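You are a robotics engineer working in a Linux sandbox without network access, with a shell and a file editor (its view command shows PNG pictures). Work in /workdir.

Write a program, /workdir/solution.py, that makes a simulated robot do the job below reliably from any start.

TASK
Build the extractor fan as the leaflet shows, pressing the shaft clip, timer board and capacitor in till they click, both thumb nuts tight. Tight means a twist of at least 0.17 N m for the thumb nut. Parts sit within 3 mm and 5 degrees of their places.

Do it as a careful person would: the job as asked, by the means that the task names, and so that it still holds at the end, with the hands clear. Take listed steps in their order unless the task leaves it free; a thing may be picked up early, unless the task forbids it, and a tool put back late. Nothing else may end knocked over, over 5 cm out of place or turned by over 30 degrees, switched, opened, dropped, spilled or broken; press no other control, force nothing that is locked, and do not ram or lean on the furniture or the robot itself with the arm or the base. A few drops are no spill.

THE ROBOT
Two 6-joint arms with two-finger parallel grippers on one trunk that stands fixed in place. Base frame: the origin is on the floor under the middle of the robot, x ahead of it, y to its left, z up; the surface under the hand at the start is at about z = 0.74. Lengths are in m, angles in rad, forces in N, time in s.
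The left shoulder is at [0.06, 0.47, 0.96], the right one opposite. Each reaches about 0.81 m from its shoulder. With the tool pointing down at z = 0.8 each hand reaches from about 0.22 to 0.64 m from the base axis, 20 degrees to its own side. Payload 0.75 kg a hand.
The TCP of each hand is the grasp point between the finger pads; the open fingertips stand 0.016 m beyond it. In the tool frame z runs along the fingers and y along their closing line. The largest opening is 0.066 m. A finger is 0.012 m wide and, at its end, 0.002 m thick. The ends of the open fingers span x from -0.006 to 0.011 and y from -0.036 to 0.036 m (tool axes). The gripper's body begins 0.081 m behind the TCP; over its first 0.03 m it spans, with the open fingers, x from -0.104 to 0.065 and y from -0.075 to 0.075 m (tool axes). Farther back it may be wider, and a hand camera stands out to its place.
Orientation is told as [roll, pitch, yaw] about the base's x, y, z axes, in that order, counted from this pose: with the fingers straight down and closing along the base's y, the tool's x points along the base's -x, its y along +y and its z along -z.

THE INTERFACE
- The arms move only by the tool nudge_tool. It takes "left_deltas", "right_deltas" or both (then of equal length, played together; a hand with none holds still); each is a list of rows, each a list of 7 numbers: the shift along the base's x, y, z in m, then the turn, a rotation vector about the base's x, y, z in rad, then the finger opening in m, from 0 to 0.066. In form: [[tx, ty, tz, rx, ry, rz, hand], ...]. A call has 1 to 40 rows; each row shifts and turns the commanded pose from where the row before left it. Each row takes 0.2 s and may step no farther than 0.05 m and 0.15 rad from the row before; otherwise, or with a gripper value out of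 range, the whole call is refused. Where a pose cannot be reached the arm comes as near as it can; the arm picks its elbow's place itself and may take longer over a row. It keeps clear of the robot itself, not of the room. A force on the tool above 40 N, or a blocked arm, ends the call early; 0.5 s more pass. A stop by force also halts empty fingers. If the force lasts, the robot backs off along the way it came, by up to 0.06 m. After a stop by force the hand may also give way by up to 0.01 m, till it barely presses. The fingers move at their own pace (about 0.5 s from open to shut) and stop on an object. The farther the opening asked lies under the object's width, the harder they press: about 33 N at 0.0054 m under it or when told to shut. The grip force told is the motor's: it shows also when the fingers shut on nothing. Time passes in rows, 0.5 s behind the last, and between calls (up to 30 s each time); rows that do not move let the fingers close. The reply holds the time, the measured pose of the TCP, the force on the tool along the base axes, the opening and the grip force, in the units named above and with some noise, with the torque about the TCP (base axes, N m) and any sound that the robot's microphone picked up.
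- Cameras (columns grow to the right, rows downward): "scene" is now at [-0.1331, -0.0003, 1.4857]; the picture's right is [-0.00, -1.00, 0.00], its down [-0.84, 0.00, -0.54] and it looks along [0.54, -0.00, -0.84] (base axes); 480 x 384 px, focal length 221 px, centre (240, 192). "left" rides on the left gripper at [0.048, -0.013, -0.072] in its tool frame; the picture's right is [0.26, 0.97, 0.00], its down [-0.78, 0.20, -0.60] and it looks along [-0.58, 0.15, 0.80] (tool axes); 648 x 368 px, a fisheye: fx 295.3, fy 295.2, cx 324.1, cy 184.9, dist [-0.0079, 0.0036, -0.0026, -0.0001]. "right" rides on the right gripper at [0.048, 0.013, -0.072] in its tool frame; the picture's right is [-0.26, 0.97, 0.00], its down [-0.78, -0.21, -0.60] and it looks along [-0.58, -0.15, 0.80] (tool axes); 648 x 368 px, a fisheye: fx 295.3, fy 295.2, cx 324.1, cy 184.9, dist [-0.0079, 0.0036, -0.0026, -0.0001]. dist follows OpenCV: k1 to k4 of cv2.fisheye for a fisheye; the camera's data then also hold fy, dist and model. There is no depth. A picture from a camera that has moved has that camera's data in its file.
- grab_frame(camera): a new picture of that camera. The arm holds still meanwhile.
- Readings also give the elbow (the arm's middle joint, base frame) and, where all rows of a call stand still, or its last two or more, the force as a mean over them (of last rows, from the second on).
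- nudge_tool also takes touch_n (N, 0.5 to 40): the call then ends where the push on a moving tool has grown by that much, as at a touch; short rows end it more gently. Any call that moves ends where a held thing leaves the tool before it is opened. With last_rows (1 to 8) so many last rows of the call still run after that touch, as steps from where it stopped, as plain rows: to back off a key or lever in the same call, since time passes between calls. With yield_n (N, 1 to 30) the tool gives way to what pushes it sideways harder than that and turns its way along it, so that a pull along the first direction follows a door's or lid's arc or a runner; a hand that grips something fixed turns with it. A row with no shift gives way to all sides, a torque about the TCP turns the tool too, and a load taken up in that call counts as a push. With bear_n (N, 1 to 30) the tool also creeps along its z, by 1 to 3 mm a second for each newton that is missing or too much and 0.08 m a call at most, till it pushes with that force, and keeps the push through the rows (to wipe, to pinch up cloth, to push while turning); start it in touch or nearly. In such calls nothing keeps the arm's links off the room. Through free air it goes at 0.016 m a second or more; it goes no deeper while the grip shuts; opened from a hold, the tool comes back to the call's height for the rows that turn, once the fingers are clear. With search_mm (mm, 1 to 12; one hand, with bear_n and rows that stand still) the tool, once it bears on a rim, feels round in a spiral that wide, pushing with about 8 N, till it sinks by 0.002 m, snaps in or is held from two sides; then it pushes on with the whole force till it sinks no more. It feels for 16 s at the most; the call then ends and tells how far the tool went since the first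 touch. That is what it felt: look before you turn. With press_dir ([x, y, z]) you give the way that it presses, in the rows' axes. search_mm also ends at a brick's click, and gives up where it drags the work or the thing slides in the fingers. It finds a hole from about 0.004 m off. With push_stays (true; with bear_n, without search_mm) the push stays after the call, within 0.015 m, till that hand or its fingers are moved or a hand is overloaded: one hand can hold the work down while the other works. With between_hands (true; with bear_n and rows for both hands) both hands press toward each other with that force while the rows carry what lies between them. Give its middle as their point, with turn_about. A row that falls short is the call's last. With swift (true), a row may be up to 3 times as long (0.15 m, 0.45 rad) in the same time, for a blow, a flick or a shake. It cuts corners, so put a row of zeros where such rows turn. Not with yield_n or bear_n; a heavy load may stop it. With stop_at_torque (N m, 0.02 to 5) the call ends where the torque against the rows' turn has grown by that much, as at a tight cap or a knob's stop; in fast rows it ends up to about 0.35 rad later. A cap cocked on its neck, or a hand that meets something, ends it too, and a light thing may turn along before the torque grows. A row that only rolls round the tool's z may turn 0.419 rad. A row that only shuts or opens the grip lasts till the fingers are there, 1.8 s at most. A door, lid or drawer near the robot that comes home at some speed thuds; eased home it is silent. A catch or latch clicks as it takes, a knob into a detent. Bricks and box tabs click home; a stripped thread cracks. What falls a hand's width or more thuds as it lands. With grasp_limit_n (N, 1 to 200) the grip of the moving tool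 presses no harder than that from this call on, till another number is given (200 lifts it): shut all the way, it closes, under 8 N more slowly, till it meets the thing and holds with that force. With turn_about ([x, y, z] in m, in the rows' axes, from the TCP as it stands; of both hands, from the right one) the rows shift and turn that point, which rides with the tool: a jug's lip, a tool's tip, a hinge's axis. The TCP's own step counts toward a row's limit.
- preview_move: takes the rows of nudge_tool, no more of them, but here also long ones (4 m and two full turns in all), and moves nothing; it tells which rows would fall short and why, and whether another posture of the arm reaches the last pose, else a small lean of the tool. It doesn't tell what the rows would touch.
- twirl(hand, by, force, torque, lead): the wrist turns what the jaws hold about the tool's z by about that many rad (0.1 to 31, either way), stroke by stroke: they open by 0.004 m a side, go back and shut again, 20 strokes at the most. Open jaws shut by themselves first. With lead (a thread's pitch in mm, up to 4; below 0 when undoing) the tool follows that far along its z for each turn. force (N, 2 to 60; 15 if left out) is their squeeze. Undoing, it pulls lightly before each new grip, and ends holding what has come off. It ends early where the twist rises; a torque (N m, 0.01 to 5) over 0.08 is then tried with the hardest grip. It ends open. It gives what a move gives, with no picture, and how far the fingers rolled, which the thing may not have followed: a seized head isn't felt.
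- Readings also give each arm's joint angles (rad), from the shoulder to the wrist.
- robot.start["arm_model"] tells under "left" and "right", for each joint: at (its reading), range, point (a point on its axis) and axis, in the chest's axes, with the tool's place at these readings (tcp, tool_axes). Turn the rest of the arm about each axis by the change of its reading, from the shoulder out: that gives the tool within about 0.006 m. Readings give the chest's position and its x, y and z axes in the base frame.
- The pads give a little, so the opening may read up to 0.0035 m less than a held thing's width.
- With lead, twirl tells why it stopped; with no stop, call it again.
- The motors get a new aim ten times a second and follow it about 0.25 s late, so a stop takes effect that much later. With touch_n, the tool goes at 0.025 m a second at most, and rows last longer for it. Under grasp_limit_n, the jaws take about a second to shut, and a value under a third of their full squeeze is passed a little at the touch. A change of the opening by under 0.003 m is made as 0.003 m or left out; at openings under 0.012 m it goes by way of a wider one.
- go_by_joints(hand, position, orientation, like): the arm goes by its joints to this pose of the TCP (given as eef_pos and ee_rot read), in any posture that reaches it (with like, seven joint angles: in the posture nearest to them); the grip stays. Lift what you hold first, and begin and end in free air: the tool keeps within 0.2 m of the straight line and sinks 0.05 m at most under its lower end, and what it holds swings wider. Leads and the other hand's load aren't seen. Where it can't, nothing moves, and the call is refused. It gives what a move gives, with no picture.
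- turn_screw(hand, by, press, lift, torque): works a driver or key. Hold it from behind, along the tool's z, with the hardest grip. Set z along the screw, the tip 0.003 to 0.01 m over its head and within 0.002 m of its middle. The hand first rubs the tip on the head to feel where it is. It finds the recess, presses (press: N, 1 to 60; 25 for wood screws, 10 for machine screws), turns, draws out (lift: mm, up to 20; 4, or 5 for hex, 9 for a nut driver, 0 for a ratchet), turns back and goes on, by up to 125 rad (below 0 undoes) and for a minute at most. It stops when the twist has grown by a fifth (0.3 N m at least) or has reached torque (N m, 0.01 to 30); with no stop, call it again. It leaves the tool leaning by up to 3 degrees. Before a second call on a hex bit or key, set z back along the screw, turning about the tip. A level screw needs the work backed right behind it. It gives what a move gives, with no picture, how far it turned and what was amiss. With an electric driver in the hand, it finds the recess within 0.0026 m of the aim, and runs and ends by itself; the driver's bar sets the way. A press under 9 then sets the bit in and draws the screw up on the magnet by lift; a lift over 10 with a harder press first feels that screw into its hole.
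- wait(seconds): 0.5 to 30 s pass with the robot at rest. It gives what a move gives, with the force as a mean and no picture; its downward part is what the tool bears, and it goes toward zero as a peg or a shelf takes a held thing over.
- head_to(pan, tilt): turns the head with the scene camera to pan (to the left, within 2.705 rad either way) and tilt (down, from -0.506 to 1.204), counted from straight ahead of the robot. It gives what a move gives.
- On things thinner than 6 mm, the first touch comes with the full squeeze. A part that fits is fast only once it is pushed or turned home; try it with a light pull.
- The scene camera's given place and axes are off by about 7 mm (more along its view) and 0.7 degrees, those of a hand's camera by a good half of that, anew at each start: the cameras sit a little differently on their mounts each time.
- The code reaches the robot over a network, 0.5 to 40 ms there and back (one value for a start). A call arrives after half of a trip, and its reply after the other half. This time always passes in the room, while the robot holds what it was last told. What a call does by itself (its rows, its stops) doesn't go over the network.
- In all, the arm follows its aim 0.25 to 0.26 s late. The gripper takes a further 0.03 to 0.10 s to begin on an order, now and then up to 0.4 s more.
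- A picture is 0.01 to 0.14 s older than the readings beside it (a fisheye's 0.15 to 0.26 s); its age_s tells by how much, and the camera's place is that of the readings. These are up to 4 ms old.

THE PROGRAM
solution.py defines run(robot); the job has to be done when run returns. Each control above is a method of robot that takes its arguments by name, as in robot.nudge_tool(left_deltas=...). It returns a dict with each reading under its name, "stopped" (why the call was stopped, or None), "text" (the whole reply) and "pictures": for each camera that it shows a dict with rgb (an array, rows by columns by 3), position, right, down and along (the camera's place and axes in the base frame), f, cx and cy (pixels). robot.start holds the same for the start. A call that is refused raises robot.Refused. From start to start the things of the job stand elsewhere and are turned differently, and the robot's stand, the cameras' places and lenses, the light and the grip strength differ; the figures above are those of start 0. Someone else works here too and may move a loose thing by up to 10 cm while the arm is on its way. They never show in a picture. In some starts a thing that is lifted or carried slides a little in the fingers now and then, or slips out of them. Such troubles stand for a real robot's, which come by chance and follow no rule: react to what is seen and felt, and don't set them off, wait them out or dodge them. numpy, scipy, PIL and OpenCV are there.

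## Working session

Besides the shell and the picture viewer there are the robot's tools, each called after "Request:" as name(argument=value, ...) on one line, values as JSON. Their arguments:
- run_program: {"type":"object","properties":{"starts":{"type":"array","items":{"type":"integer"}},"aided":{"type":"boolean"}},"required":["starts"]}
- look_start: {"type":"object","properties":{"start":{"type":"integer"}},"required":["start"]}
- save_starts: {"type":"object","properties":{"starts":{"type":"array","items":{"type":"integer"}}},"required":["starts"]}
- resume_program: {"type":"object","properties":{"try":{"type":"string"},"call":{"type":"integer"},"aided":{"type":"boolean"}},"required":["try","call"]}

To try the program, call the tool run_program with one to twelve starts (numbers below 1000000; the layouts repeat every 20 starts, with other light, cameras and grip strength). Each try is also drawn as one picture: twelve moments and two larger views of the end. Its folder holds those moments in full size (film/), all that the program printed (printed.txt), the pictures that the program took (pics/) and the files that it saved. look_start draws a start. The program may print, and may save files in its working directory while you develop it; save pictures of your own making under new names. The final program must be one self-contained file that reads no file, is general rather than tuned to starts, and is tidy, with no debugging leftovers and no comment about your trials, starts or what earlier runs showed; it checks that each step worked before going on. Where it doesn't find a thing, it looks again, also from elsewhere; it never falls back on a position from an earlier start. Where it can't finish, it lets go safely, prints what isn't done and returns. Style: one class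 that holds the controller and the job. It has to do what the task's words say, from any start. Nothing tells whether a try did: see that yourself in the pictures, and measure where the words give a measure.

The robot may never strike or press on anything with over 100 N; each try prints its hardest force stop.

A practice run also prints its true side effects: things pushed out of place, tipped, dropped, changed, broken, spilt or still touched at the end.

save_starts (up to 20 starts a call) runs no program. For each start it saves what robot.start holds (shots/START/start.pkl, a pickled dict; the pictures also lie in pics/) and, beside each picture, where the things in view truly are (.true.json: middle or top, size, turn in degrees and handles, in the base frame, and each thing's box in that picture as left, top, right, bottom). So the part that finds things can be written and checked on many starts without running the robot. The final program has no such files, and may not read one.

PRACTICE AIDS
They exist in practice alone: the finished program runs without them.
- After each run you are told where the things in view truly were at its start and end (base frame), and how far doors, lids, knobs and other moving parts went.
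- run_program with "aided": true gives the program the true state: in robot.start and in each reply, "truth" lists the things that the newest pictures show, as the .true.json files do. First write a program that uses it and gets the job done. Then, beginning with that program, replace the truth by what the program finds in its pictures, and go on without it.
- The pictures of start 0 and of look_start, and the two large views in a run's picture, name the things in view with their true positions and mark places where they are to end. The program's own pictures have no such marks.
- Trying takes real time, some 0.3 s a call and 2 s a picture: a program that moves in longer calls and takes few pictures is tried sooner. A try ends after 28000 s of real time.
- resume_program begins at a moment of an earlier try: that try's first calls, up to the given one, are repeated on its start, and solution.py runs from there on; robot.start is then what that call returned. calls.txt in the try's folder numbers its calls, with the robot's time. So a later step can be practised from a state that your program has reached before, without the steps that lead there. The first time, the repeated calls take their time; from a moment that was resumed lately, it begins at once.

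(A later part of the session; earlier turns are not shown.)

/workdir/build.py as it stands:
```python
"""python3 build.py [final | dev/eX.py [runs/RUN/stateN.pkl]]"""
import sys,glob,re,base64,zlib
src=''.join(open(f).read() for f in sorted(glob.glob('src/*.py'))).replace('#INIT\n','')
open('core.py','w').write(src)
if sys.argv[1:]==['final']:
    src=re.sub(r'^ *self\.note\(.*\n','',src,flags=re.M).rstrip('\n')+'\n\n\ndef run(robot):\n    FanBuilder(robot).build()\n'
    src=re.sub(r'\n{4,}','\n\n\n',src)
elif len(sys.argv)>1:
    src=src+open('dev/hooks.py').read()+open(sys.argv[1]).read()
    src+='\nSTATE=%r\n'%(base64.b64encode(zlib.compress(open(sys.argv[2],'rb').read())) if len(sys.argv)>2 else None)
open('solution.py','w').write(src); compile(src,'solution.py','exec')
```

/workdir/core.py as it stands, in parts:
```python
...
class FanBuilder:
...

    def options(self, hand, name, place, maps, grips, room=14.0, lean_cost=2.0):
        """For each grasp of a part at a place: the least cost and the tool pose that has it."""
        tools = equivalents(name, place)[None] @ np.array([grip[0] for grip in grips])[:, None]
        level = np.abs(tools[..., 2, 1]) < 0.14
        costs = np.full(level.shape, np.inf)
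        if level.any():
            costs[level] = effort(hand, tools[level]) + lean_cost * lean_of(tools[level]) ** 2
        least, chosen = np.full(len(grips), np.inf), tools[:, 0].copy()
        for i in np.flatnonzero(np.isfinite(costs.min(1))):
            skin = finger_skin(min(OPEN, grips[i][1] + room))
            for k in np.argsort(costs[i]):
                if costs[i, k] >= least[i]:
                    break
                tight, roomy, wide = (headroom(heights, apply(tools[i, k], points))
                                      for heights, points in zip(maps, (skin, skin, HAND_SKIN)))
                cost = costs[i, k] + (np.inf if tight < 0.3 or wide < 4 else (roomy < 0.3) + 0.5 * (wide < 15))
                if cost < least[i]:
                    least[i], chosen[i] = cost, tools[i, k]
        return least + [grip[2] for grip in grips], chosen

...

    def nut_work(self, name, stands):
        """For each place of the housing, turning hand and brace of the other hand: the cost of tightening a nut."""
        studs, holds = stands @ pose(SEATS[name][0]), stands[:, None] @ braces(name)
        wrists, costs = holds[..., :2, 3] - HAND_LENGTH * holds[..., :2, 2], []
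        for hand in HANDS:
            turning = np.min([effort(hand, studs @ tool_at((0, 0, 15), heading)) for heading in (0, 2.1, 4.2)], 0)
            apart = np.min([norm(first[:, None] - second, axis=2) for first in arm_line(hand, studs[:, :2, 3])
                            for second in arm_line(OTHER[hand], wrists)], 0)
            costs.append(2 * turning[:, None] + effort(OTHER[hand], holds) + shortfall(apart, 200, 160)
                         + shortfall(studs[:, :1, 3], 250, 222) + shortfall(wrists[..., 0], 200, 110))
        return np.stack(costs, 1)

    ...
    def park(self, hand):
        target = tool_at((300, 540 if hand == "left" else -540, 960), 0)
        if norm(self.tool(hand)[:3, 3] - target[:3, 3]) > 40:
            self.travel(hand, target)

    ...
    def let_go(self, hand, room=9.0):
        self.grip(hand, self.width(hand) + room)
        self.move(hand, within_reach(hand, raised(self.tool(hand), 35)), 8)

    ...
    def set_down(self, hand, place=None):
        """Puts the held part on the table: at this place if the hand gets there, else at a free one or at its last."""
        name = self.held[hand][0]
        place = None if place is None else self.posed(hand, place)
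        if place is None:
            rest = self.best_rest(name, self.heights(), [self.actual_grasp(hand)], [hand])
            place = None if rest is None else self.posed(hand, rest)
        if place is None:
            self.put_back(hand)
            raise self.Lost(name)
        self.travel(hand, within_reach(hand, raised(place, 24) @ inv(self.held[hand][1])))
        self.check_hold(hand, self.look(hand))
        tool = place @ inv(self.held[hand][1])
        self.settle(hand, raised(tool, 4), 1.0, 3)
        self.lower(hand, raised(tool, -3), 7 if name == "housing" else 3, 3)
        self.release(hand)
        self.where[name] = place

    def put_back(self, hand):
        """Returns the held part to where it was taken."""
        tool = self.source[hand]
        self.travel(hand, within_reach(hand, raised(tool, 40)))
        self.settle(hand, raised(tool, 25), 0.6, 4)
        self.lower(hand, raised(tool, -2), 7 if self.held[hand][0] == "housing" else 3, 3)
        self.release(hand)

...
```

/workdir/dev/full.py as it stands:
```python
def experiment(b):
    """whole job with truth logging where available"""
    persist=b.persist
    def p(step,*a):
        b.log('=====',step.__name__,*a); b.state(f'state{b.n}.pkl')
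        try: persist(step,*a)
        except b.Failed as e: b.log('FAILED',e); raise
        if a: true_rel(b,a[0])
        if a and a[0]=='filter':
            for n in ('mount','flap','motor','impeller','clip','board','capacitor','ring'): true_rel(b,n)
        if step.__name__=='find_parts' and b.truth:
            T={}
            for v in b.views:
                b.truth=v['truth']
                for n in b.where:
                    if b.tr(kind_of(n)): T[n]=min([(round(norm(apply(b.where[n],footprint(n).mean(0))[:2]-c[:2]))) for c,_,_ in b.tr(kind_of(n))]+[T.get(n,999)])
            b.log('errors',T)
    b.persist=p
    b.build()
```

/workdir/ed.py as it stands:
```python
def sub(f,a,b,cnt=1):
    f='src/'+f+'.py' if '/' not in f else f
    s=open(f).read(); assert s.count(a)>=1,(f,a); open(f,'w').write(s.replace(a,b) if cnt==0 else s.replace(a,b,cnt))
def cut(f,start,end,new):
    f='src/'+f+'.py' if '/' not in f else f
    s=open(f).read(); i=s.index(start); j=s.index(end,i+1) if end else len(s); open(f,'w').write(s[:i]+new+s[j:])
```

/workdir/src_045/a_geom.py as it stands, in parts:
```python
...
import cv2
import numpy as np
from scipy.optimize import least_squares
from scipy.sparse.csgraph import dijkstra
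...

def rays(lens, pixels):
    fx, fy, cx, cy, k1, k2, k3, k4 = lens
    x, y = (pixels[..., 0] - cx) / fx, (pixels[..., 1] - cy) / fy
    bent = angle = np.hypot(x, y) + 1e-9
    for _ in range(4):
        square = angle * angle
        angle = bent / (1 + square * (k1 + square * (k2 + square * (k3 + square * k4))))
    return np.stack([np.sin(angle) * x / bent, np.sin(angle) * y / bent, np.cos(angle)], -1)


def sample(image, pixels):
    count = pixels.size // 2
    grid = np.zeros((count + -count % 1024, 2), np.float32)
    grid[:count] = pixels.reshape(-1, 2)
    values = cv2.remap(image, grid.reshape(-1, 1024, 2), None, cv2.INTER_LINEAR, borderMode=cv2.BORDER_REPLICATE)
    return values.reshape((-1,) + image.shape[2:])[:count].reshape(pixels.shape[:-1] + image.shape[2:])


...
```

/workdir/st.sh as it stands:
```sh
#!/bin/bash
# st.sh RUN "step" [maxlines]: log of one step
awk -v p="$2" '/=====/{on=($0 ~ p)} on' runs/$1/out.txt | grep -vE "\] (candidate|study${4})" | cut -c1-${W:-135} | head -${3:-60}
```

```bash
cd /workdir && cat > p4.py <<'E'
from ed import *
s=open('src/a_geom.py').read(); i=s.index('def rays('); j=s.index('def sample(')
open('dev/rays.py','w').write('import numpy as np\n'+s[i:j]); open('src/a_geom.py','w').write(s[:i]+s[j:])
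sub('de_plan','    def options(self, hand','    @staticmethod\n    def options(hand')
sub('de_plan','    def nut_work(self, name','    @staticmethod\n    def nut_work(name')
sub('f_job','''                    self.put_back(hand)
                self.park(hand)''','''                    self.put_back(hand)
                elif not self.opening[hand]:
                    self.let_go(hand)
                self.park(hand)''')
E
PYTHONPATH=. python3 p4.py; grep -l "rays(" *.py dev/*.py | tr '\n' ' '; python3 build.py dev/full.py; cat t49.py; time python3 t49.py 045_start126 67 | tail -3
```

```text
core.py p4.py solution.py dev/rays.py from ds import *
import time
run,n=sys.argv[1],sys.argv[2]
st=pickle.load(open(f'runs/{run}/state{n}.pkl','rb'))
b=FanBuilder(FakeRobot(int(run.split('start')[1]))); b.where=st['where']; b.note=lambda *a:print(*a)
for n,T in b.where.items(): print(n,apply(T,footprint(n).mean(0))[:2].round(),round(np.degrees(yaw_of(T))), *( [] if n=='holder' else ['pick %.1f free %.1f'%(b.rate(n,T,b.maps(n)).min(),b.rate(n,T,b.maps(things={})).min())]))
try: b.choose_stand()
except Exception as e: print(e)
motor [407.  -5.] 0 pick 0.1 free 0.1
holder [ 379. -101.] -70
stand [315.  60.] 90.0 ['mount', 'motor'] 23.027413597884113 [  inf 25.04 23.03 24.99 38.8    inf 23.48 34.59 27.31 25.09 34.45 32.27]
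real	0m3.716s
user	0m3.864s
sys	0m0.152s
```

Request:
run_program(starts=[1000,1001,1002,1003,1004,1005,1006,1008,1009,1010,1014,1015], aided=true)

```text
start 1000: the program ran to its end; ended at 1814 s after 1095 calls; force stops 0; side effects: none; picture: runs/048_start1000/film.png
truly, at the start (base frame, m): fan housing middle [0.628, 0.126, 0.782], turned 81.0 degrees; draught flap middle [0.514, -0.051, 0.781], turned -96.0 degrees; rubber motor mount middle [0.423, 0.221, 0.748], turned -94.0 degrees; fan motor middle [0.38, 0.08, 0.763], turned 76.0 degrees; blue impeller middle [0.449, 0.456, 0.75], turned -55.0 degrees; grey inlet ring middle [0.617, 0.58, 0.747], turned -163.0 degrees; round lint filter middle [0.344, -0.171, 0.747], turned 98.0 degrees; grille cover middle [0.612, -0.231, 0.76], turned -12.0 degrees; red shaft clip middle [0.434, 0.374, 0.746], turned -164.0 degrees; timer board middle [0.555, -0.055, 0.779], turned 174.0 degrees; capacitor middle [0.43, -0.06, 0.752], turned 105.0 degrees; thumb nut middle [0.507, 0.338, 0.747], turned -108.0 degrees; thumb nut middle [0.453, 0.126, 0.747], turned 91.0 degrees; small slotted holder middle [0.536, -0.053, 0.756], turned -96.0 degrees
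truly, at the end (base frame, m): fan housing middle [0.313, 0.046, 0.782], turned -119.0 degrees; draught flap middle [0.383, 0.063, 0.775], turned -119.0 degrees; grey inlet ring middle [0.314, 0.071, 0.797], turned 123.0 degrees; round lint filter middle [0.314, 0.071, 0.8], turned 52.0 degrees; grille cover middle [0.303, 0.051, 0.806], turned 61.0 degrees; timer board middle [0.241, 0.01, 0.775], turned -119.0 degrees; capacitor middle [0.297, -0.014, 0.771], turned -14.0 degrees; thumb nut middle [0.286, 0.146, 0.819], turned -172.0 degrees; thumb nut middle [0.319, -0.043, 0.819], turned 147.0 degrees
The fan is built.

start 1001: the program ran to its end; ended at 1773 s after 1055 calls; force stops 0; side effects: none; picture: runs/048_start1001/film.png
truly, at the start (base frame, m): fan housing middle [0.401, 0.12, 0.782], turned -175.0 degrees; draught flap middle [0.393, -0.191, 0.781], turned -95.0 degrees; rubber motor mount middle [0.499, 0.345, 0.748], turned -124.0 degrees; fan motor middle [0.4, 0.259, 0.763], turned -134.0 degrees; blue impeller middle [0.552, 0.454, 0.75], turned 95.0 degrees; grey inlet ring middle [0.642, 0.314, 0.747], turned -145.0 degrees; round lint filter middle [0.374, -0.336, 0.747], turned 148.0 degrees; grille cover middle [0.719, -0.295, 0.76], turned 7.0 degrees; red shaft clip middle [0.588, 0.073, 0.746], turned -47.0 degrees; timer board middle [0.435, -0.194, 0.779], turned 175.0 degrees; capacitor middle [0.443, -0.021, 0.752], turned 121.0 degrees; thumb nut middle [0.58, -0.006, 0.747], turned 18.0 degrees; thumb nut middle [0.618, -0.062, 0.747], turned -153.0 degrees; small slotted holder middle [0.416, -0.193, 0.756], turned -95.0 degrees
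truly, at the end (base frame, m): fan housing middle [0.327, 0.058, 0.782], turned -121.0 degrees; grey inlet ring middle [0.328, 0.082, 0.797], turned 169.0 degrees; round lint filter middle [0.328, 0.082, 0.8], turned -93.0 degrees; grille cover middle [0.316, 0.063, 0.806], turned 59.0 degrees; timer board middle [0.254, 0.025, 0.775], turned -121.0 degrees; capacitor middle [0.308, -0.001, 0.771], turned 17.0 degrees; thumb nut middle [0.33, -0.032, 0.819], turned 83.0 degrees; thumb nut middle [0.304, 0.159, 0.819], turned -92.0 degrees; small slotted holder middle [0.413, -0.193, 0.756], turned -96.0 degrees
The fan is built.

start 1002: the program ran to its end; ended at 1826 s after 1104 calls; force stops 0; side effects: none; picture: runs/048_start1002/film.png
truly, at the start (base frame, m): fan housing middle [0.569, 0.069, 0.782], turned 173.0 degrees; draught flap middle [0.328, -0.082, 0.781], turned -80.0 degrees; rubber motor mount middle [0.421, 0.555, 0.748], turned -167.0 degrees; fan motor middle [0.346, 0.06, 0.763], turned -62.0 degrees; blue impeller middle [0.474, 0.274, 0.75], turned -14.0 degrees; grey inlet ring middle [0.623, 0.284, 0.747], turned -105.0 degrees; round lint filter middle [0.467, -0.237, 0.747], turned 7.0 degrees; grille cover middle [0.608, -0.149, 0.76], turned 92.0 degrees; red shaft clip middle [0.341, 0.226, 0.746], turned 76.0 degrees; timer board middle [0.369, -0.075, 0.779], turned -170.0 degrees; capacitor middle [0.469, -0.134, 0.752], turned 127.0 degrees; thumb nut middle [0.455, 0.368, 0.747], turned -41.0 degrees; thumb nut middle [0.361, 0.391, 0.747], turned 2.0 degrees; small slotted holder middle [0.351, -0.078, 0.756], turned -80.0 degrees
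truly, at the end (base frame, m): fan housing middle [0.314, 0.078, 0.782], turned -164.0 degrees; draught flap middle [0.375, 0.041, 0.775], turned -164.0 degrees; grey inlet ring middle [0.332, 0.095, 0.797], turned -148.0 degrees; round lint filter middle [0.332, 0.096, 0.8], turned 24.0 degrees; grille cover middle [0.311, 0.088, 0.806], turned -164.0 degrees; timer board middle [0.239, 0.103, 0.775], turned -164.0 degrees; capacitor middle [0.261, 0.047, 0.771], turned 45.0 degrees; thumb nut middle [0.256, 0.01, 0.819], turned -110.0 degrees; thumb nut middle [0.366, 0.167, 0.819], turned -120.0 degrees
The fan is built.

start 1003: the program ran to its end; ended at 1760 s after 1042 calls; force stops 0; side effects: none; picture: runs/048_start1003/film.png
truly, at the start (base frame, m): fan housing middle [0.544, 0.019, 0.782], turned 1.0 degrees; draught flap middle [0.443, -0.133, 0.781], turned -110.0 degrees; rubber motor mount middle [0.649, 0.166, 0.748], turned 73.0 degrees; fan motor middle [0.428, 0.225, 0.763], turned -176.0 degrees; blue impeller middle [0.475, 0.511, 0.75], turned 50.0 degrees; grey inlet ring middle [0.708, 0.339, 0.747], turned -125.0 degrees; round lint filter middle [0.271, -0.177, 0.747], turned -128.0 degrees; grille cover middle [0.558, -0.356, 0.76], turned -76.0 degrees; red shaft clip middle [0.312, 0.255, 0.746], turned -174.0 degrees; timer board middle [0.483, -0.147, 0.779], turned 160.0 degrees; capacitor middle [0.312, -0.318, 0.752], turned -105.0 degrees; thumb nut middle [0.49, 0.174, 0.747], turned 31.0 degrees; thumb nut middle [0.546, 0.326, 0.747], turned -94.0 degrees; small slotted holder middle [0.465, -0.14, 0.756], turned -110.0 degrees
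truly, at the end (base frame, m): fan housing middle [0.326, 0.026, 0.782], turned -118.0 degrees; draught flap middle [0.395, 0.044, 0.775], turned -118.0 degrees; grey inlet ring middle [0.326, 0.051, 0.797], turned -138.0 degrees; round lint filter middle [0.326, 0.051, 0.8], turned 158.0 degrees; grille cover middle [0.316, 0.032, 0.806], turned 62.0 degrees; timer board middle [0.255, -0.01, 0.775], turned -118.0 degrees; capacitor middle [0.311, -0.033, 0.771], turned 17.0 degrees; thumb nut middle [0.333, -0.063, 0.819], turned -11.0 degrees; thumb nut middle [0.299, 0.126, 0.819], turned -148.0 degrees
The fan is built.

start 1004: the program ran to its end; ended at 1727 s after 1023 calls; force stops 0; side effects: none; picture: runs/048_start1004/film.png
truly, at the start (base frame, m): fan housing middle [0.468, 0.135, 0.782], turned -99.0 degrees; draught flap middle [0.444, -0.092, 0.781], turned -80.0 degrees; rubber motor mount middle [0.561, 0.4, 0.748], turned -88.0 degrees; fan motor middle [0.444, 0.346, 0.763], turned -174.0 degrees; blue impeller middle [0.36, 0.479, 0.75], turned -27.0 degrees; grey inlet ring middle [0.67, 0.18, 0.747], turned -167.0 degrees; round lint filter middle [0.367, -0.24, 0.747], turned -122.0 degrees; grille cover middle [0.636, -0.203, 0.76], turned 81.0 degrees; red shaft clip middle [0.602, 0.072, 0.746], turned -177.0 degrees; timer board middle [0.485, -0.085, 0.779], turned -170.0 degrees; capacitor middle [0.621, -0.04, 0.752], turned 25.0 degrees; thumb nut middle [0.484, 0.0, 0.747], turned -145.0 degrees; thumb nut middle [0.47, 0.433, 0.747], turned 31.0 degrees; small slotted holder middle [0.466, -0.088, 0.756], turned -80.0 degrees
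truly, at the end (base frame, m): fan housing middle [0.319, 0.021, 0.782], turned -118.0 degrees; draught flap middle [0.388, 0.04, 0.775], turned -118.0 degrees; grey inlet ring middle [0.32, 0.047, 0.797], turned 167.0 degrees; round lint filter middle [0.32, 0.047, 0.8], turned -76.0 degrees; grille cover middle [0.309, 0.026, 0.806], turned 62.0 degrees; timer board middle [0.248, -0.016, 0.775], turned -118.0 degrees; capacitor middle [0.304, -0.039, 0.771], turned 48.0 degrees; thumb nut middle [0.327, -0.068, 0.819], turned -138.0 degrees; thumb nut middle [0.29, 0.121, 0.819], turned -36.0 degrees
The fan is built.

start 1005: the program ran to its end; ended at 1802 s after 1065 calls; force stops 0; side effects: none; picture: runs/048_start1005/film.png
truly, at the start (base frame, m): fan housing middle [0.514, 0.131, 0.782], turned -83.0 degrees; draught flap middle [0.402, -0.097, 0.781], turned -110.0 degrees; rubber motor mount middle [0.67, 0.155, 0.748], turned 138.0 degrees; fan motor middle [0.421, 0.298, 0.763], turned -83.0 degrees; blue impeller middle [0.362, 0.473, 0.75], turned -32.0 degrees; grey inlet ring middle [0.691, 0.418, 0.747], turned 93.0 degrees; round lint filter middle [0.304, -0.238, 0.747], turned -105.0 degrees; grille cover middle [0.621, -0.087, 0.76], turned 95.0 degrees; red shaft clip middle [0.385, 0.099, 0.746], turned -160.0 degrees; timer board middle [0.441, -0.112, 0.779], turned 160.0 degrees; capacitor middle [0.44, -0.306, 0.752], turned 49.0 degrees; thumb nut middle [0.453, -0.012, 0.747], turned -68.0 degrees; thumb nut middle [0.672, 0.222, 0.747], turned -43.0 degrees; small slotted holder middle [0.424, -0.105, 0.756], turned -110.0 degrees
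truly, at the end (base frame, m): fan housing middle [0.323, 0.055, 0.782], turned -118.0 degrees; draught flap middle [0.393, 0.072, 0.775], turned -119.0 degrees; grey inlet ring middle [0.324, 0.079, 0.797], turned 86.0 degrees; round lint filter middle [0.324, 0.079, 0.8], turned 2.0 degrees; grille cover middle [0.313, 0.06, 0.806], turned 62.0 degrees; timer board middle [0.252, 0.019, 0.775], turned -118.0 degrees; capacitor middle [0.307, -0.005, 0.771], turned 65.0 degrees; thumb nut middle [0.296, 0.155, 0.819], turned -57.0 degrees; thumb nut middle [0.33, -0.034, 0.819], turned -117.0 degrees
The fan is built.

start 1006: the program ran to its end; ended at 1910 s after 1121 calls; force stops 0; side effects: none; picture: runs/048_start1006/film.png
truly, at the start (base frame, m): fan housing middle [0.567, 0.04, 0.782], turned 171.0 degrees; draught flap middle [0.361, -0.107, 0.781], turned -80.0 degrees; rubber motor mount middle [0.411, 0.17, 0.748], turned -71.0 degrees; fan motor middle [0.412, -0.002, 0.763], turned -32.0 degrees; blue impeller middle [0.582, 0.3, 0.75], turned 109.0 degrees; grey inlet ring middle [0.404, 0.286, 0.747], turned -178.0 degrees; round lint filter middle [0.365, -0.203, 0.747], turned 11.0 degrees; grille cover middle [0.678, -0.242, 0.76], turned -91.0 degrees; red shaft clip middle [0.708, 0.18, 0.746], turned -160.0 degrees; timer board middle [0.402, -0.099, 0.779], turned -170.0 degrees; capacitor middle [0.413, -0.285, 0.752], turned -10.0 degrees; thumb nut middle [0.456, 0.426, 0.747], turned -128.0 degrees; thumb nut middle [0.507, -0.131, 0.747], turned 73.0 degrees; small slotted holder middle [0.384, -0.103, 0.756], turned -80.0 degrees
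truly, at the end (base frame, m): fan housing middle [0.343, 0.053, 0.782], turned -167.0 degrees; draught flap middle [0.403, 0.013, 0.775], turned -167.0 degrees; grey inlet ring middle [0.361, 0.069, 0.797], turned 155.0 degrees; round lint filter middle [0.362, 0.069, 0.8], turned -36.0 degrees; grille cover middle [0.34, 0.064, 0.806], turned 13.0 degrees; timer board middle [0.269, 0.082, 0.775], turned -166.0 degrees; capacitor middle [0.288, 0.025, 0.771], turned 48.0 degrees; thumb nut middle [0.4, 0.14, 0.819], turned 97.0 degrees; thumb nut middle [0.281, -0.012, 0.819], turned 98.0 degrees
The fan is built.

start 1008: the program ran to its end; ended at 1649 s after 994 calls; force stops 0; side effects: none; picture: runs/048_start1008/film.png
truly, at the start (base frame, m): fan housing middle [0.401, 0.252, 0.782], turned -180.0 degrees; draught flap middle [0.321, 0.003, 0.781], turned -76.0 degrees; rubber motor mount middle [0.56, -0.009, 0.748], turned -149.0 degrees; fan motor middle [0.593, 0.333, 0.763], turned -105.0 degrees; blue impeller middle [0.342, 0.457, 0.75], turned 92.0 degrees; grey inlet ring middle [0.67, 0.49, 0.747], turned -176.0 degrees; round lint filter middle [0.361, -0.195, 0.747], turned -109.0 degrees; grille cover middle [0.608, -0.191, 0.76], turned -80.0 degrees; timer board middle [0.361, 0.013, 0.779], turned -166.0 degrees; capacitor middle [0.46, -0.103, 0.752], turned -54.0 degrees; thumb nut middle [0.443, 0.121, 0.747], turned 45.0 degrees; small slotted holder middle [0.343, 0.008, 0.756], turned -76.0 degrees
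truly, at the end (base frame, m): fan housing middle [0.299, 0.155, 0.782], turned 13.0 degrees; grey inlet ring middle [0.281, 0.139, 0.797], turned 107.0 degrees; round lint filter middle [0.281, 0.139, 0.8], turned 23.0 degrees; grille cover middle [0.301, 0.144, 0.806], turned 13.0 degrees; timer board middle [0.373, 0.126, 0.775], turned 13.0 degrees; thumb nut middle [0.242, 0.069, 0.819], turned -27.0 degrees; thumb nut middle [0.361, 0.219, 0.822], turned -116.0 degrees
The fan is built.

start 1009: the program ran to its end; ended at 1794 s after 1059 calls; force stops 0; side effects: none; picture: runs/048_start1009/film.png
truly, at the start (base frame, m): fan housing middle [0.549, 0.06, 0.782], turned -93.0 degrees; draught flap middle [0.492, -0.111, 0.781], turned -97.0 degrees; rubber motor mount middle [0.377, 0.158, 0.748], turned -21.0 degrees; fan motor middle [0.346, 0.273, 0.763], turned 63.0 degrees; blue impeller middle [0.332, 0.399, 0.75], turned -13.0 degrees; grey inlet ring middle [0.6, 0.423, 0.747], turned 115.0 degrees; round lint filter middle [0.37, -0.05, 0.747], turned 127.0 degrees; grille cover middle [0.701, -0.212, 0.76], turned 156.0 degrees; red shaft clip middle [0.536, 0.279, 0.746], turned -71.0 degrees; timer board middle [0.533, -0.116, 0.779], turned 173.0 degrees; capacitor middle [0.521, -0.339, 0.752], turned -31.0 degrees; thumb nut middle [0.348, 0.068, 0.747], turned 84.0 degrees; thumb nut middle [0.432, 0.357, 0.747], turned 178.0 degrees; small slotted holder middle [0.514, -0.114, 0.756], turned -97.0 degrees
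truly, at the end (base frame, m): fan housing middle [0.321, -0.067, 0.782], turned -91.0 degrees; grey inlet ring middle [0.31, -0.044, 0.797], turned 69.0 degrees; round lint filter middle [0.31, -0.044, 0.8], turned 97.0 degrees; grille cover middle [0.31, -0.066, 0.806], turned 89.0 degrees; timer board middle [0.274, -0.132, 0.775], turned -91.0 degrees; capacitor middle [0.334, -0.127, 0.771], turned 75.0 degrees; thumb nut middle [0.368, -0.142, 0.819], turned 35.0 degrees; thumb nut middle [0.25, 0.009, 0.819], turned 25.0 degrees
The fan is built.

start 1010: the program ran to its end; ended at 2016 s after 1207 calls; force stops 0; side effects: none; picture: runs/048_start1010/film.png
truly, at the start (base frame, m): fan housing middle [0.593, 0.178, 0.782], turned 72.0 degrees; draught flap middle [0.379, -0.013, 0.781], turned -92.0 degrees; rubber motor mount middle [0.578, 0.478, 0.748], turned 37.0 degrees; fan motor middle [0.576, 0.379, 0.763], turned -115.0 degrees; blue impeller middle [0.471, 0.63, 0.75], turned 17.0 degrees; grey inlet ring middle [0.627, 0.599, 0.747], turned 113.0 degrees; round lint filter middle [0.353, -0.221, 0.747], turned -95.0 degrees; grille cover middle [0.635, -0.125, 0.76], turned 80.0 degrees; red shaft clip middle [0.695, 0.322, 0.746], turned 151.0 degrees; timer board middle [0.421, -0.014, 0.779], turned 178.0 degrees; capacitor middle [0.515, 0.019, 0.752], turned -168.0 degrees; thumb nut middle [0.217, 0.324, 0.747], turned -79.0 degrees; thumb nut middle [0.447, 0.277, 0.747], turned -147.0 degrees; small slotted holder middle [0.402, -0.013, 0.756], turned -92.0 degrees
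truly, at the end (base frame, m): fan housing middle [0.32, 0.119, 0.782], turned 33.0 degrees; grey inlet ring middle [0.308, 0.098, 0.797], turned 41.0 degrees; round lint filter middle [0.308, 0.098, 0.8], turned 177.0 degrees; grille cover middle [0.327, 0.109, 0.806], turned 34.0 degrees; thumb nut middle [0.297, 0.018, 0.819], turned -10.0 degrees; thumb nut middle [0.356, 0.201, 0.819], turned 124.0 degrees
The fan is built.

start 1014: the program ran to its end; ended at 1847 s after 1097 calls; force stops 0; side effects: none; picture: runs/048_start1014/film.png
truly, at the start (base frame, m): fan housing middle [0.418, 0.341, 0.782], turned 2.0 degrees; draught flap middle [0.55, 0.105, 0.781], turned -64.0 degrees; rubber motor mount middle [0.429, 0.166, 0.748], turned -155.0 degrees; fan motor middle [0.571, 0.331, 0.763], turned -138.0 degrees; blue impeller middle [0.319, 0.558, 0.75], turned 142.0 degrees; grey inlet ring middle [0.616, 0.455, 0.747], turned 144.0 degrees; round lint filter middle [0.39, -0.18, 0.747], turned -83.0 degrees; grille cover middle [0.565, -0.057, 0.76], turned -11.0 degrees; timer board middle [0.587, 0.124, 0.779], turned -154.0 degrees; capacitor middle [0.439, 0.083, 0.752], turned -126.0 degrees; thumb nut middle [0.481, 0.542, 0.747], turned -146.0 degrees; small slotted holder middle [0.57, 0.115, 0.756], turned -64.0 degrees
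truly, at the end (base frame, m): fan housing middle [0.299, 0.035, 0.782], turned 81.0 degrees; grey inlet ring middle [0.306, 0.012, 0.797], turned 75.0 degrees; round lint filter middle [0.307, 0.012, 0.8], turned -77.0 degrees; grille cover middle [0.31, 0.034, 0.806], turned 81.0 degrees; thumb nut middle [0.358, -0.05, 0.819], turned 74.0 degrees; thumb nut middle [0.262, 0.117, 0.819], turned 133.0 degrees; yellow brush barrel middle [0.378, -0.842, 0.769], turned -90.0 degrees; blue brush barrel middle [0.378, -0.897, 0.769], turned -90.0 degrees
The fan is built.

start 1015: the program ran to its end; ended at 1790 s after 1062 calls; force stops 0; side effects: none; picture: runs/048_start1015/film.png
truly, at the start (base frame, m): fan housing middle [0.512, 0.198, 0.782], turned -90.0 degrees; draught flap middle [0.391, -0.032, 0.781], turned -73.0 degrees; rubber motor mount middle [0.698, 0.439, 0.748], turned -79.0 degrees; fan motor middle [0.39, 0.196, 0.763], turned 177.0 degrees; blue impeller middle [0.388, 0.39, 0.75], turned 55.0 degrees; grey inlet ring middle [0.592, 0.374, 0.747], turned -84.0 degrees; round lint filter middle [0.525, -0.29, 0.747], turned -61.0 degrees; grille cover middle [0.598, -0.14, 0.76], turned -3.0 degrees; timer board middle [0.431, -0.02, 0.779], turned -163.0 degrees; capacitor middle [0.587, 0.006, 0.752], turned 180.0 degrees; thumb nut middle [0.354, 0.476, 0.747], turned 136.0 degrees; thumb nut middle [0.658, 0.238, 0.747], turned -111.0 degrees; small slotted holder middle [0.413, -0.025, 0.756], turned -73.0 degrees
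truly, at the end (base frame, m): fan housing middle [0.32, 0.104, 0.782], turned 29.0 degrees; grey inlet ring middle [0.307, 0.084, 0.797], turned -130.0 degrees; round lint filter middle [0.308, 0.084, 0.8], turned -4.0 degrees; grille cover middle [0.326, 0.094, 0.806], turned 29.0 degrees; timer board middle [0.4, 0.096, 0.775], turned 28.0 degrees; thumb nut middle [0.289, 0.005, 0.819], turned 67.0 degrees; thumb nut middle [0.363, 0.183, 0.819], turned -112.0 degrees
The fan is built.
```

```bash
cd /workdir && python3 sm.py 048 | cut -c1-230 | grep -v "calls\|stand\|!! nudge"; W=150 ./st.sh 048_start1008 "fasten nut 2" 200 | grep -v "lower\|inhand" | tail -42
```

```text
## 048_start1000
[371] clip: SLID clip
[603] cover: LOST cover
[605] cover: found again cover [91.2  15.43 -0.63]
moun:p-0,t-1 flap:p0 moto:p-1 impe:p0 clip:p0* boar:p-0* capa:relay,p1* ring:E3/0,p-0 filt:p-0 cove:p0 nut 1:p-0,T0.29@38 nut 2:p-2,T0.23@40,T0.23@40
true  | holdy 0.4 -0.3
## 048_start1001
[359] clip: SLID clip
moun:p-0,t0 flap:p1 moto:p-1 impe:p0 clip:p2* boar:p1* capa:relay,p0* ring:p-0 filt:p-0 cove:E-3/1,p0 nut 1:relay,p0,T0.31@38 nut 2:relay,p-2,T0.3@38
true  | holdy -0.2 -0.0
## 048_start1002
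[81] place_housing: SLID motor
[106] place_housing: LOST housing
[108] place_housing: found again housing [-0.31  1.32 -0.49]
moun:p-0,t-0 flap:p-1 moto:p-2 impe:p-0 clip:p-0,t2* boar:p0* capa:relay,p1* ring:p0 filt:p-0 cove:p0 nut 1:p-1,T0.28@38 nut 2:p-1,T0.3@40
true  | holdy 0.1 0.1
## 048_start1003
[150] mount: SLID mount
moun:relay,p0,t1 flap:p-1 moto:p-3 impe:p0 clip:p-0* boar:p-1* capa:relay,p-0* ring:p0 filt:p-0 cove:p0 nut 1:p-0,T0.27@39 nut 2:p-0,T0.26@38
true  | holdy 0.5 0.1
## 048_start1004
[493] ring: LOST ring
[495] ring: found again ring [-71.45  -5.06  -0.59]
moun:p-1,t-1 flap:p-1 moto:p-3 impe:p0 clip:p1* boar:p-1* capa:relay,p0* ring:p0 filt:p-0 cove:p0 nut 1:p-1,T0.38@39 nut 2:p-0,T0.33@38
true filt 1.7/0 | holdy 0.1 0.1
## 048_start1005
moun:relay,p-0,t1 flap:p0 moto:p-0 impe:p0 clip:p1* boar:E2/0,p1* capa:relay,relay,p0* ring:p0 filt:p-0 cove:p0 nut 1:p0,T0.3@38 nut 2:p-1,T0.37@38
true  | holdy -0.1 -0.4
## 048_start1006
[71] place_housing: LOST mount
[73] place_housing: found again mount [-18.24 -59.54   0.18]
[291] motor: SLID motor
[595] ring: LOST ring
[597] ring: found again ring [-2.38  2.42 -0.54]
[700] cover: LOST cover
[702] cover: found again cover [ 12.16 -22.87   0.18]
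moun:p-1,t-2 flap:p0 moto:p-5 impe:p0 clip:relay,p1* boar:p0* capa:relay,relay,p1* ring:p-0 filt:p3 cove:p0 nut 1:p-0,T0.28@38 nut 2:p-0,T0.32@39
true  | holdy 0.1 -0.0
## 048_start1008
errors {'housing': 11, 'cover': 9, 'board': 12, 'flap': 11, 'ring': 11, 'impeller': 11, 'filter': 11, 'capacitor': 10, 'mount': 12, 'nut 1': 12, 'nut 2': 12, 'motor': 11, 'holder': 12, 'clip': 12}
[218] flap: SLID flap x2
[310] motor: SLID motor
[417] clip: SLID clip
moun:relay,p1,t0 flap:E4/0,E3/-4,E2/-5,E2/-3,p3,S4/1,peck1 moto:p-5 impe:p0 clip:E-3/-0,p1* boar:p0* capa:relay,p-0* ring:E3/0,p-0 filt:p-0 cove:p0 nut 1:p1,T0.23@11 nut 2:p-1,T0.32@38
true  | holdy 0.5 -1.0
## 048_start1009
[100] place_housing: LOST housing
[103] place_housing: found again housing [-2.48 -5.03  0.01]
[415] board: SLID board
[609] cover: LOST cover
[611] cover: found again cover [-1.8  -5.53  0.51]
[878] nut 2: SLID nut 2
moun:p-0,t-0 flap:p-0 moto:p-3 impe:p0 clip:p1* boar:p-1* capa:relay,p0* ring:p1 filt:p-0 cove:p0 nut 1:relay,p-0,T0.29@38 nut 2:E3/2,E3/-3,p3,T0.31@40
true  | holdy 0.3 0.1
## 048_start1010
[739] nut 1: LOST nut 1
[741] nut 1: found again nut 1 [ 52.46 -23.     0.13]
moun:p4,t1,t2,t1,t1 flap:p-0 moto:p-2 impe:p0 clip:p1* boar:p0* capa:relay,relay,p0* ring:p-0 filt:relay,p-0 cove:p0 nut 1:p1,T0.26@41,T0.27@42 nut 2:p1,T0.27@39
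true  | holdy 0.1 -0.4
## 048_start1014
errors {'housing': 10, 'cover': 10, 'board': 12, 'flap': 10, 'ring': 13, 'impeller': 12, 'filter': 6, 'capacitor': 9, 'mount': 9, 'clip': 11, 'nut 1': 11, 'nut 2': 13, 'motor': 11, 'holder': 11}
[1057] nut 2: slipped 0.0
moun:p-1,t1 flap:p-1 moto:E-2/-0,p-2 impe:p0 clip:E-3/0,p0* boar:p-1* capa:relay,p1* ring:p0 filt:p0 cove:p0 nut 1:p-1,T0.26@40 nut 2:p1,T0.24@39,T0.25@40
true  | holdy 0.3 -0.3
## 048_start1015
errors {'housing': 9, 'cover': 9, 'board': 6, 'flap': 7, 'ring': 11, 'impeller': 10, 'filter': 9, 'capacitor': 9, 'mount': 12, 'nut 1': 10, 'nut 2': 9, 'motor': 8, 'holder': 7, 'clip': 12}
moun:relay,p0,t2 flap:p-0 moto:p-2 impe:p0 clip:p1* boar:E-3/-1,E-3/-0,E-3/1,p-3*,S3/1 capa:relay,relay,p-0* ring:p-1 filt:E3/-1,p-0 cove:E2/-1,p0 nut 1:p-1,T0.28@38 nut 2:p1,T0.3@38
true ring 1.8/0 | holdy 0.2 -0.8
[903 1455s] turn nut 2 9.9 1.1 0.02 22.0 [ 0.72 -0.48 -1.39] [0.2, -1.54, 9.66]
[904 1458s] turn nut 2 11.0 0.0 -0.04 22.0 [ 1.64 -0.39 -1.64] [0.19, -1.27, 8.96]
[905 1460s] turn nut 2 12.1 -1.1 0.0 22.0 [ 1.72 -0.99 -1.55] [-0.23, -1.07, 10.66]
[906 1463s] turn nut 2 13.2 -2.2 -0.01 22.0 [ 0.8  -1.28 -1.77] [0.04, -1.11, 10.39]
[915 1482s] turn nut 2 14.3 1.1 0.01 21.8 [ 0.52 -0.27  0.52] [0.9, -0.42, 9.4]
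[916 1484s] turn nut 2 15.4 0.0 0.05 21.8 [-0.18 -0.38  0.56] [-0.3, -1.09, 10.23]
[917 1487s] turn nut 2 16.5 -1.1 -0.02 21.8 [-0.78  0.13  0.38] [1.49, 0.07, 10.75]
[918 1489s] turn nut 2 17.6 -2.2 0.04 21.8 [-0.39  0.63  0.08] [0.17, -0.92, 9.52]
[927 1509s] turn nut 2 18.7 1.1 0.01 21.8 [-0.09  0.73 -0.86] [0.38, -1.04, 8.41]
[928 1511s] turn nut 2 19.8 0.0 0.0 21.8 [ 0.23 -0.48 -0.84] [-0.13, -1.64, 8.77]
[929 1514s] turn nut 2 20.9 -1.1 0.02 21.8 [ 0.21 -0.48 -0.93] [0.07, -1.07, 9.34]
[930 1516s] turn nut 2 22.0 -2.2 0.04 21.8 [ 0.41 -0.58 -1.13] [0.17, -0.45, 7.75]
[938 1534s] turn nut 2 23.1 1.1 0.01 22.0 [ 0.32  0.23 -0.15] [0.99, -0.49, 8.62]
[939 1536s] turn nut 2 24.2 0.0 0.04 22.0 [ 0.12  0.22 -0.26] [1.51, 0.07, 9.79]
[940 1539s] turn nut 2 25.3 -1.1 0.04 22.0 [-0.18  0.02 -0.63] [0.77, -0.66, 10.48]
[941 1541s] turn nut 2 26.4 -2.2 0.0 22.0 [ 0.1  -0.08 -0.64] [0.34, -0.68, 9.13]
[950 1560s] turn nut 2 27.5 1.1 0.03 22.0 [ 0.82 -0.07  1.23] [0.95, -0.06, 9.56]
[951 1563s] turn nut 2 28.6 0.0 0.01 22.0 [-0.18  0.23  0.95] [0.32, -0.3, 10.29]
[952 1565s] turn nut 2 29.7 -1.1 0.01 22.0 [-0.78  0.53  0.96] [1.35, 0.19, 9.69]
[953 1568s] turn nut 2 30.8 -2.2 0.0 22.0 [-0.3   0.93  0.86] [-0.09, -0.57, 8.27]
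[962 1587s] turn nut 2 31.9 1.1 0.02 22.0 [ 0.22  0.23 -0.46] [1.18, 0.21, 9.93]
[963 1589s] turn nut 2 33.0 0.0 0.0 22.0 [ 0.23  0.12 -0.62] [-0.05, -0.91, 9.73]
[964 1591s] turn nut 2 33.3 -0.3 0.01 22.0 [ 0.12  0.12 -0.63] [1.13, -0.13, 9.23]
[965 1592s] turn nut 2 33.6 -0.6 0.0 22.0 [ 0.12  0.22 -0.74] [1.34, -0.09, 9.54]
[966 1594s] turn nut 2 33.9 -0.9 0.05 22.0 [ 0.12  0.22 -0.74] [0.53, -0.34, 10.76]
[967 1595s] turn nut 2 34.2 -1.2 0.04 22.0 [ 0.12  0.22 -0.83] [0.58, -0.28, 10.21]
[968 1597s] turn nut 2 34.5 -1.5 0.0 22.0 [ 0.11  0.22 -0.83] [0.46, -0.63, 10.14]
[969 1598s] turn nut 2 34.8 -1.8 0.02 22.0 [ 0.01  0.22 -0.83] [-0.1, -0.57, 9.8]
[970 1600s] turn nut 2 35.1 -2.1 0.05 22.0 [ 0.11  0.32 -0.93] [1.08, -0.35, 10.08]
[971 1601s] turn nut 2 35.2 -2.2 0.0 22.0 [ 0.11  0.33 -0.85] [-0.14, 0.36, 9.57]
[980 1619s] turn nut 2 35.5 1.9 0.02 22.0 [-0.28  0.83  1.06] [0.2, -0.74, 9.16]
[981 1620s] turn nut 2 35.8 1.6 0.01 22.0 [-0.18  0.83  1.05] [0.54, -0.25, 9.68]
[982 1622s] turn nut 2 36.1 1.3 -0.01 22.0 [-0.18  0.83  0.96] [1.02, 0.14, 9.0]
[983 1623s] turn nut 2 36.4 1.0 0.03 22.0 [-0.18  0.93  0.97] [0.01, -0.6, 9.31]
[984 1625s] turn nut 2 36.7 0.7 0.03 22.0 [-0.08  0.93  0.97] [0.75, 0.24, 9.52]
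[985 1626s] turn nut 2 37.0 0.4 0.01 22.0 [-0.08  0.93  0.88] [0.77, -0.28, 9.71]
[986 1628s] turn nut 2 37.3 0.1 0.01 22.0 [0.02 0.93 0.79] [1.17, -0.49, 9.4]
[987 1630s] turn nut 2 37.6 -0.2 0.11 22.0 [0.12 0.82 0.79] [0.69, -0.43, 9.76]
[988 1631s] turn nut 2 37.9 -0.5 0.32 22.0 [0.12 0.82 0.78] [0.95, -0.02, 9.63]
[992 1638s] tightened nut 2 [0.01 0.01 0.11 0.32] 0.32
[992 1638s] TRUE nut 2 [-74.88 -59.47  79.  ] -40 0 H (array([299., 155., 782.]), 13.0)
[992 1638s] TRUE nut 2 [74.81 59.91 82.  ] -129 0 H (array([299., 155., 782.]), 13.0)
```

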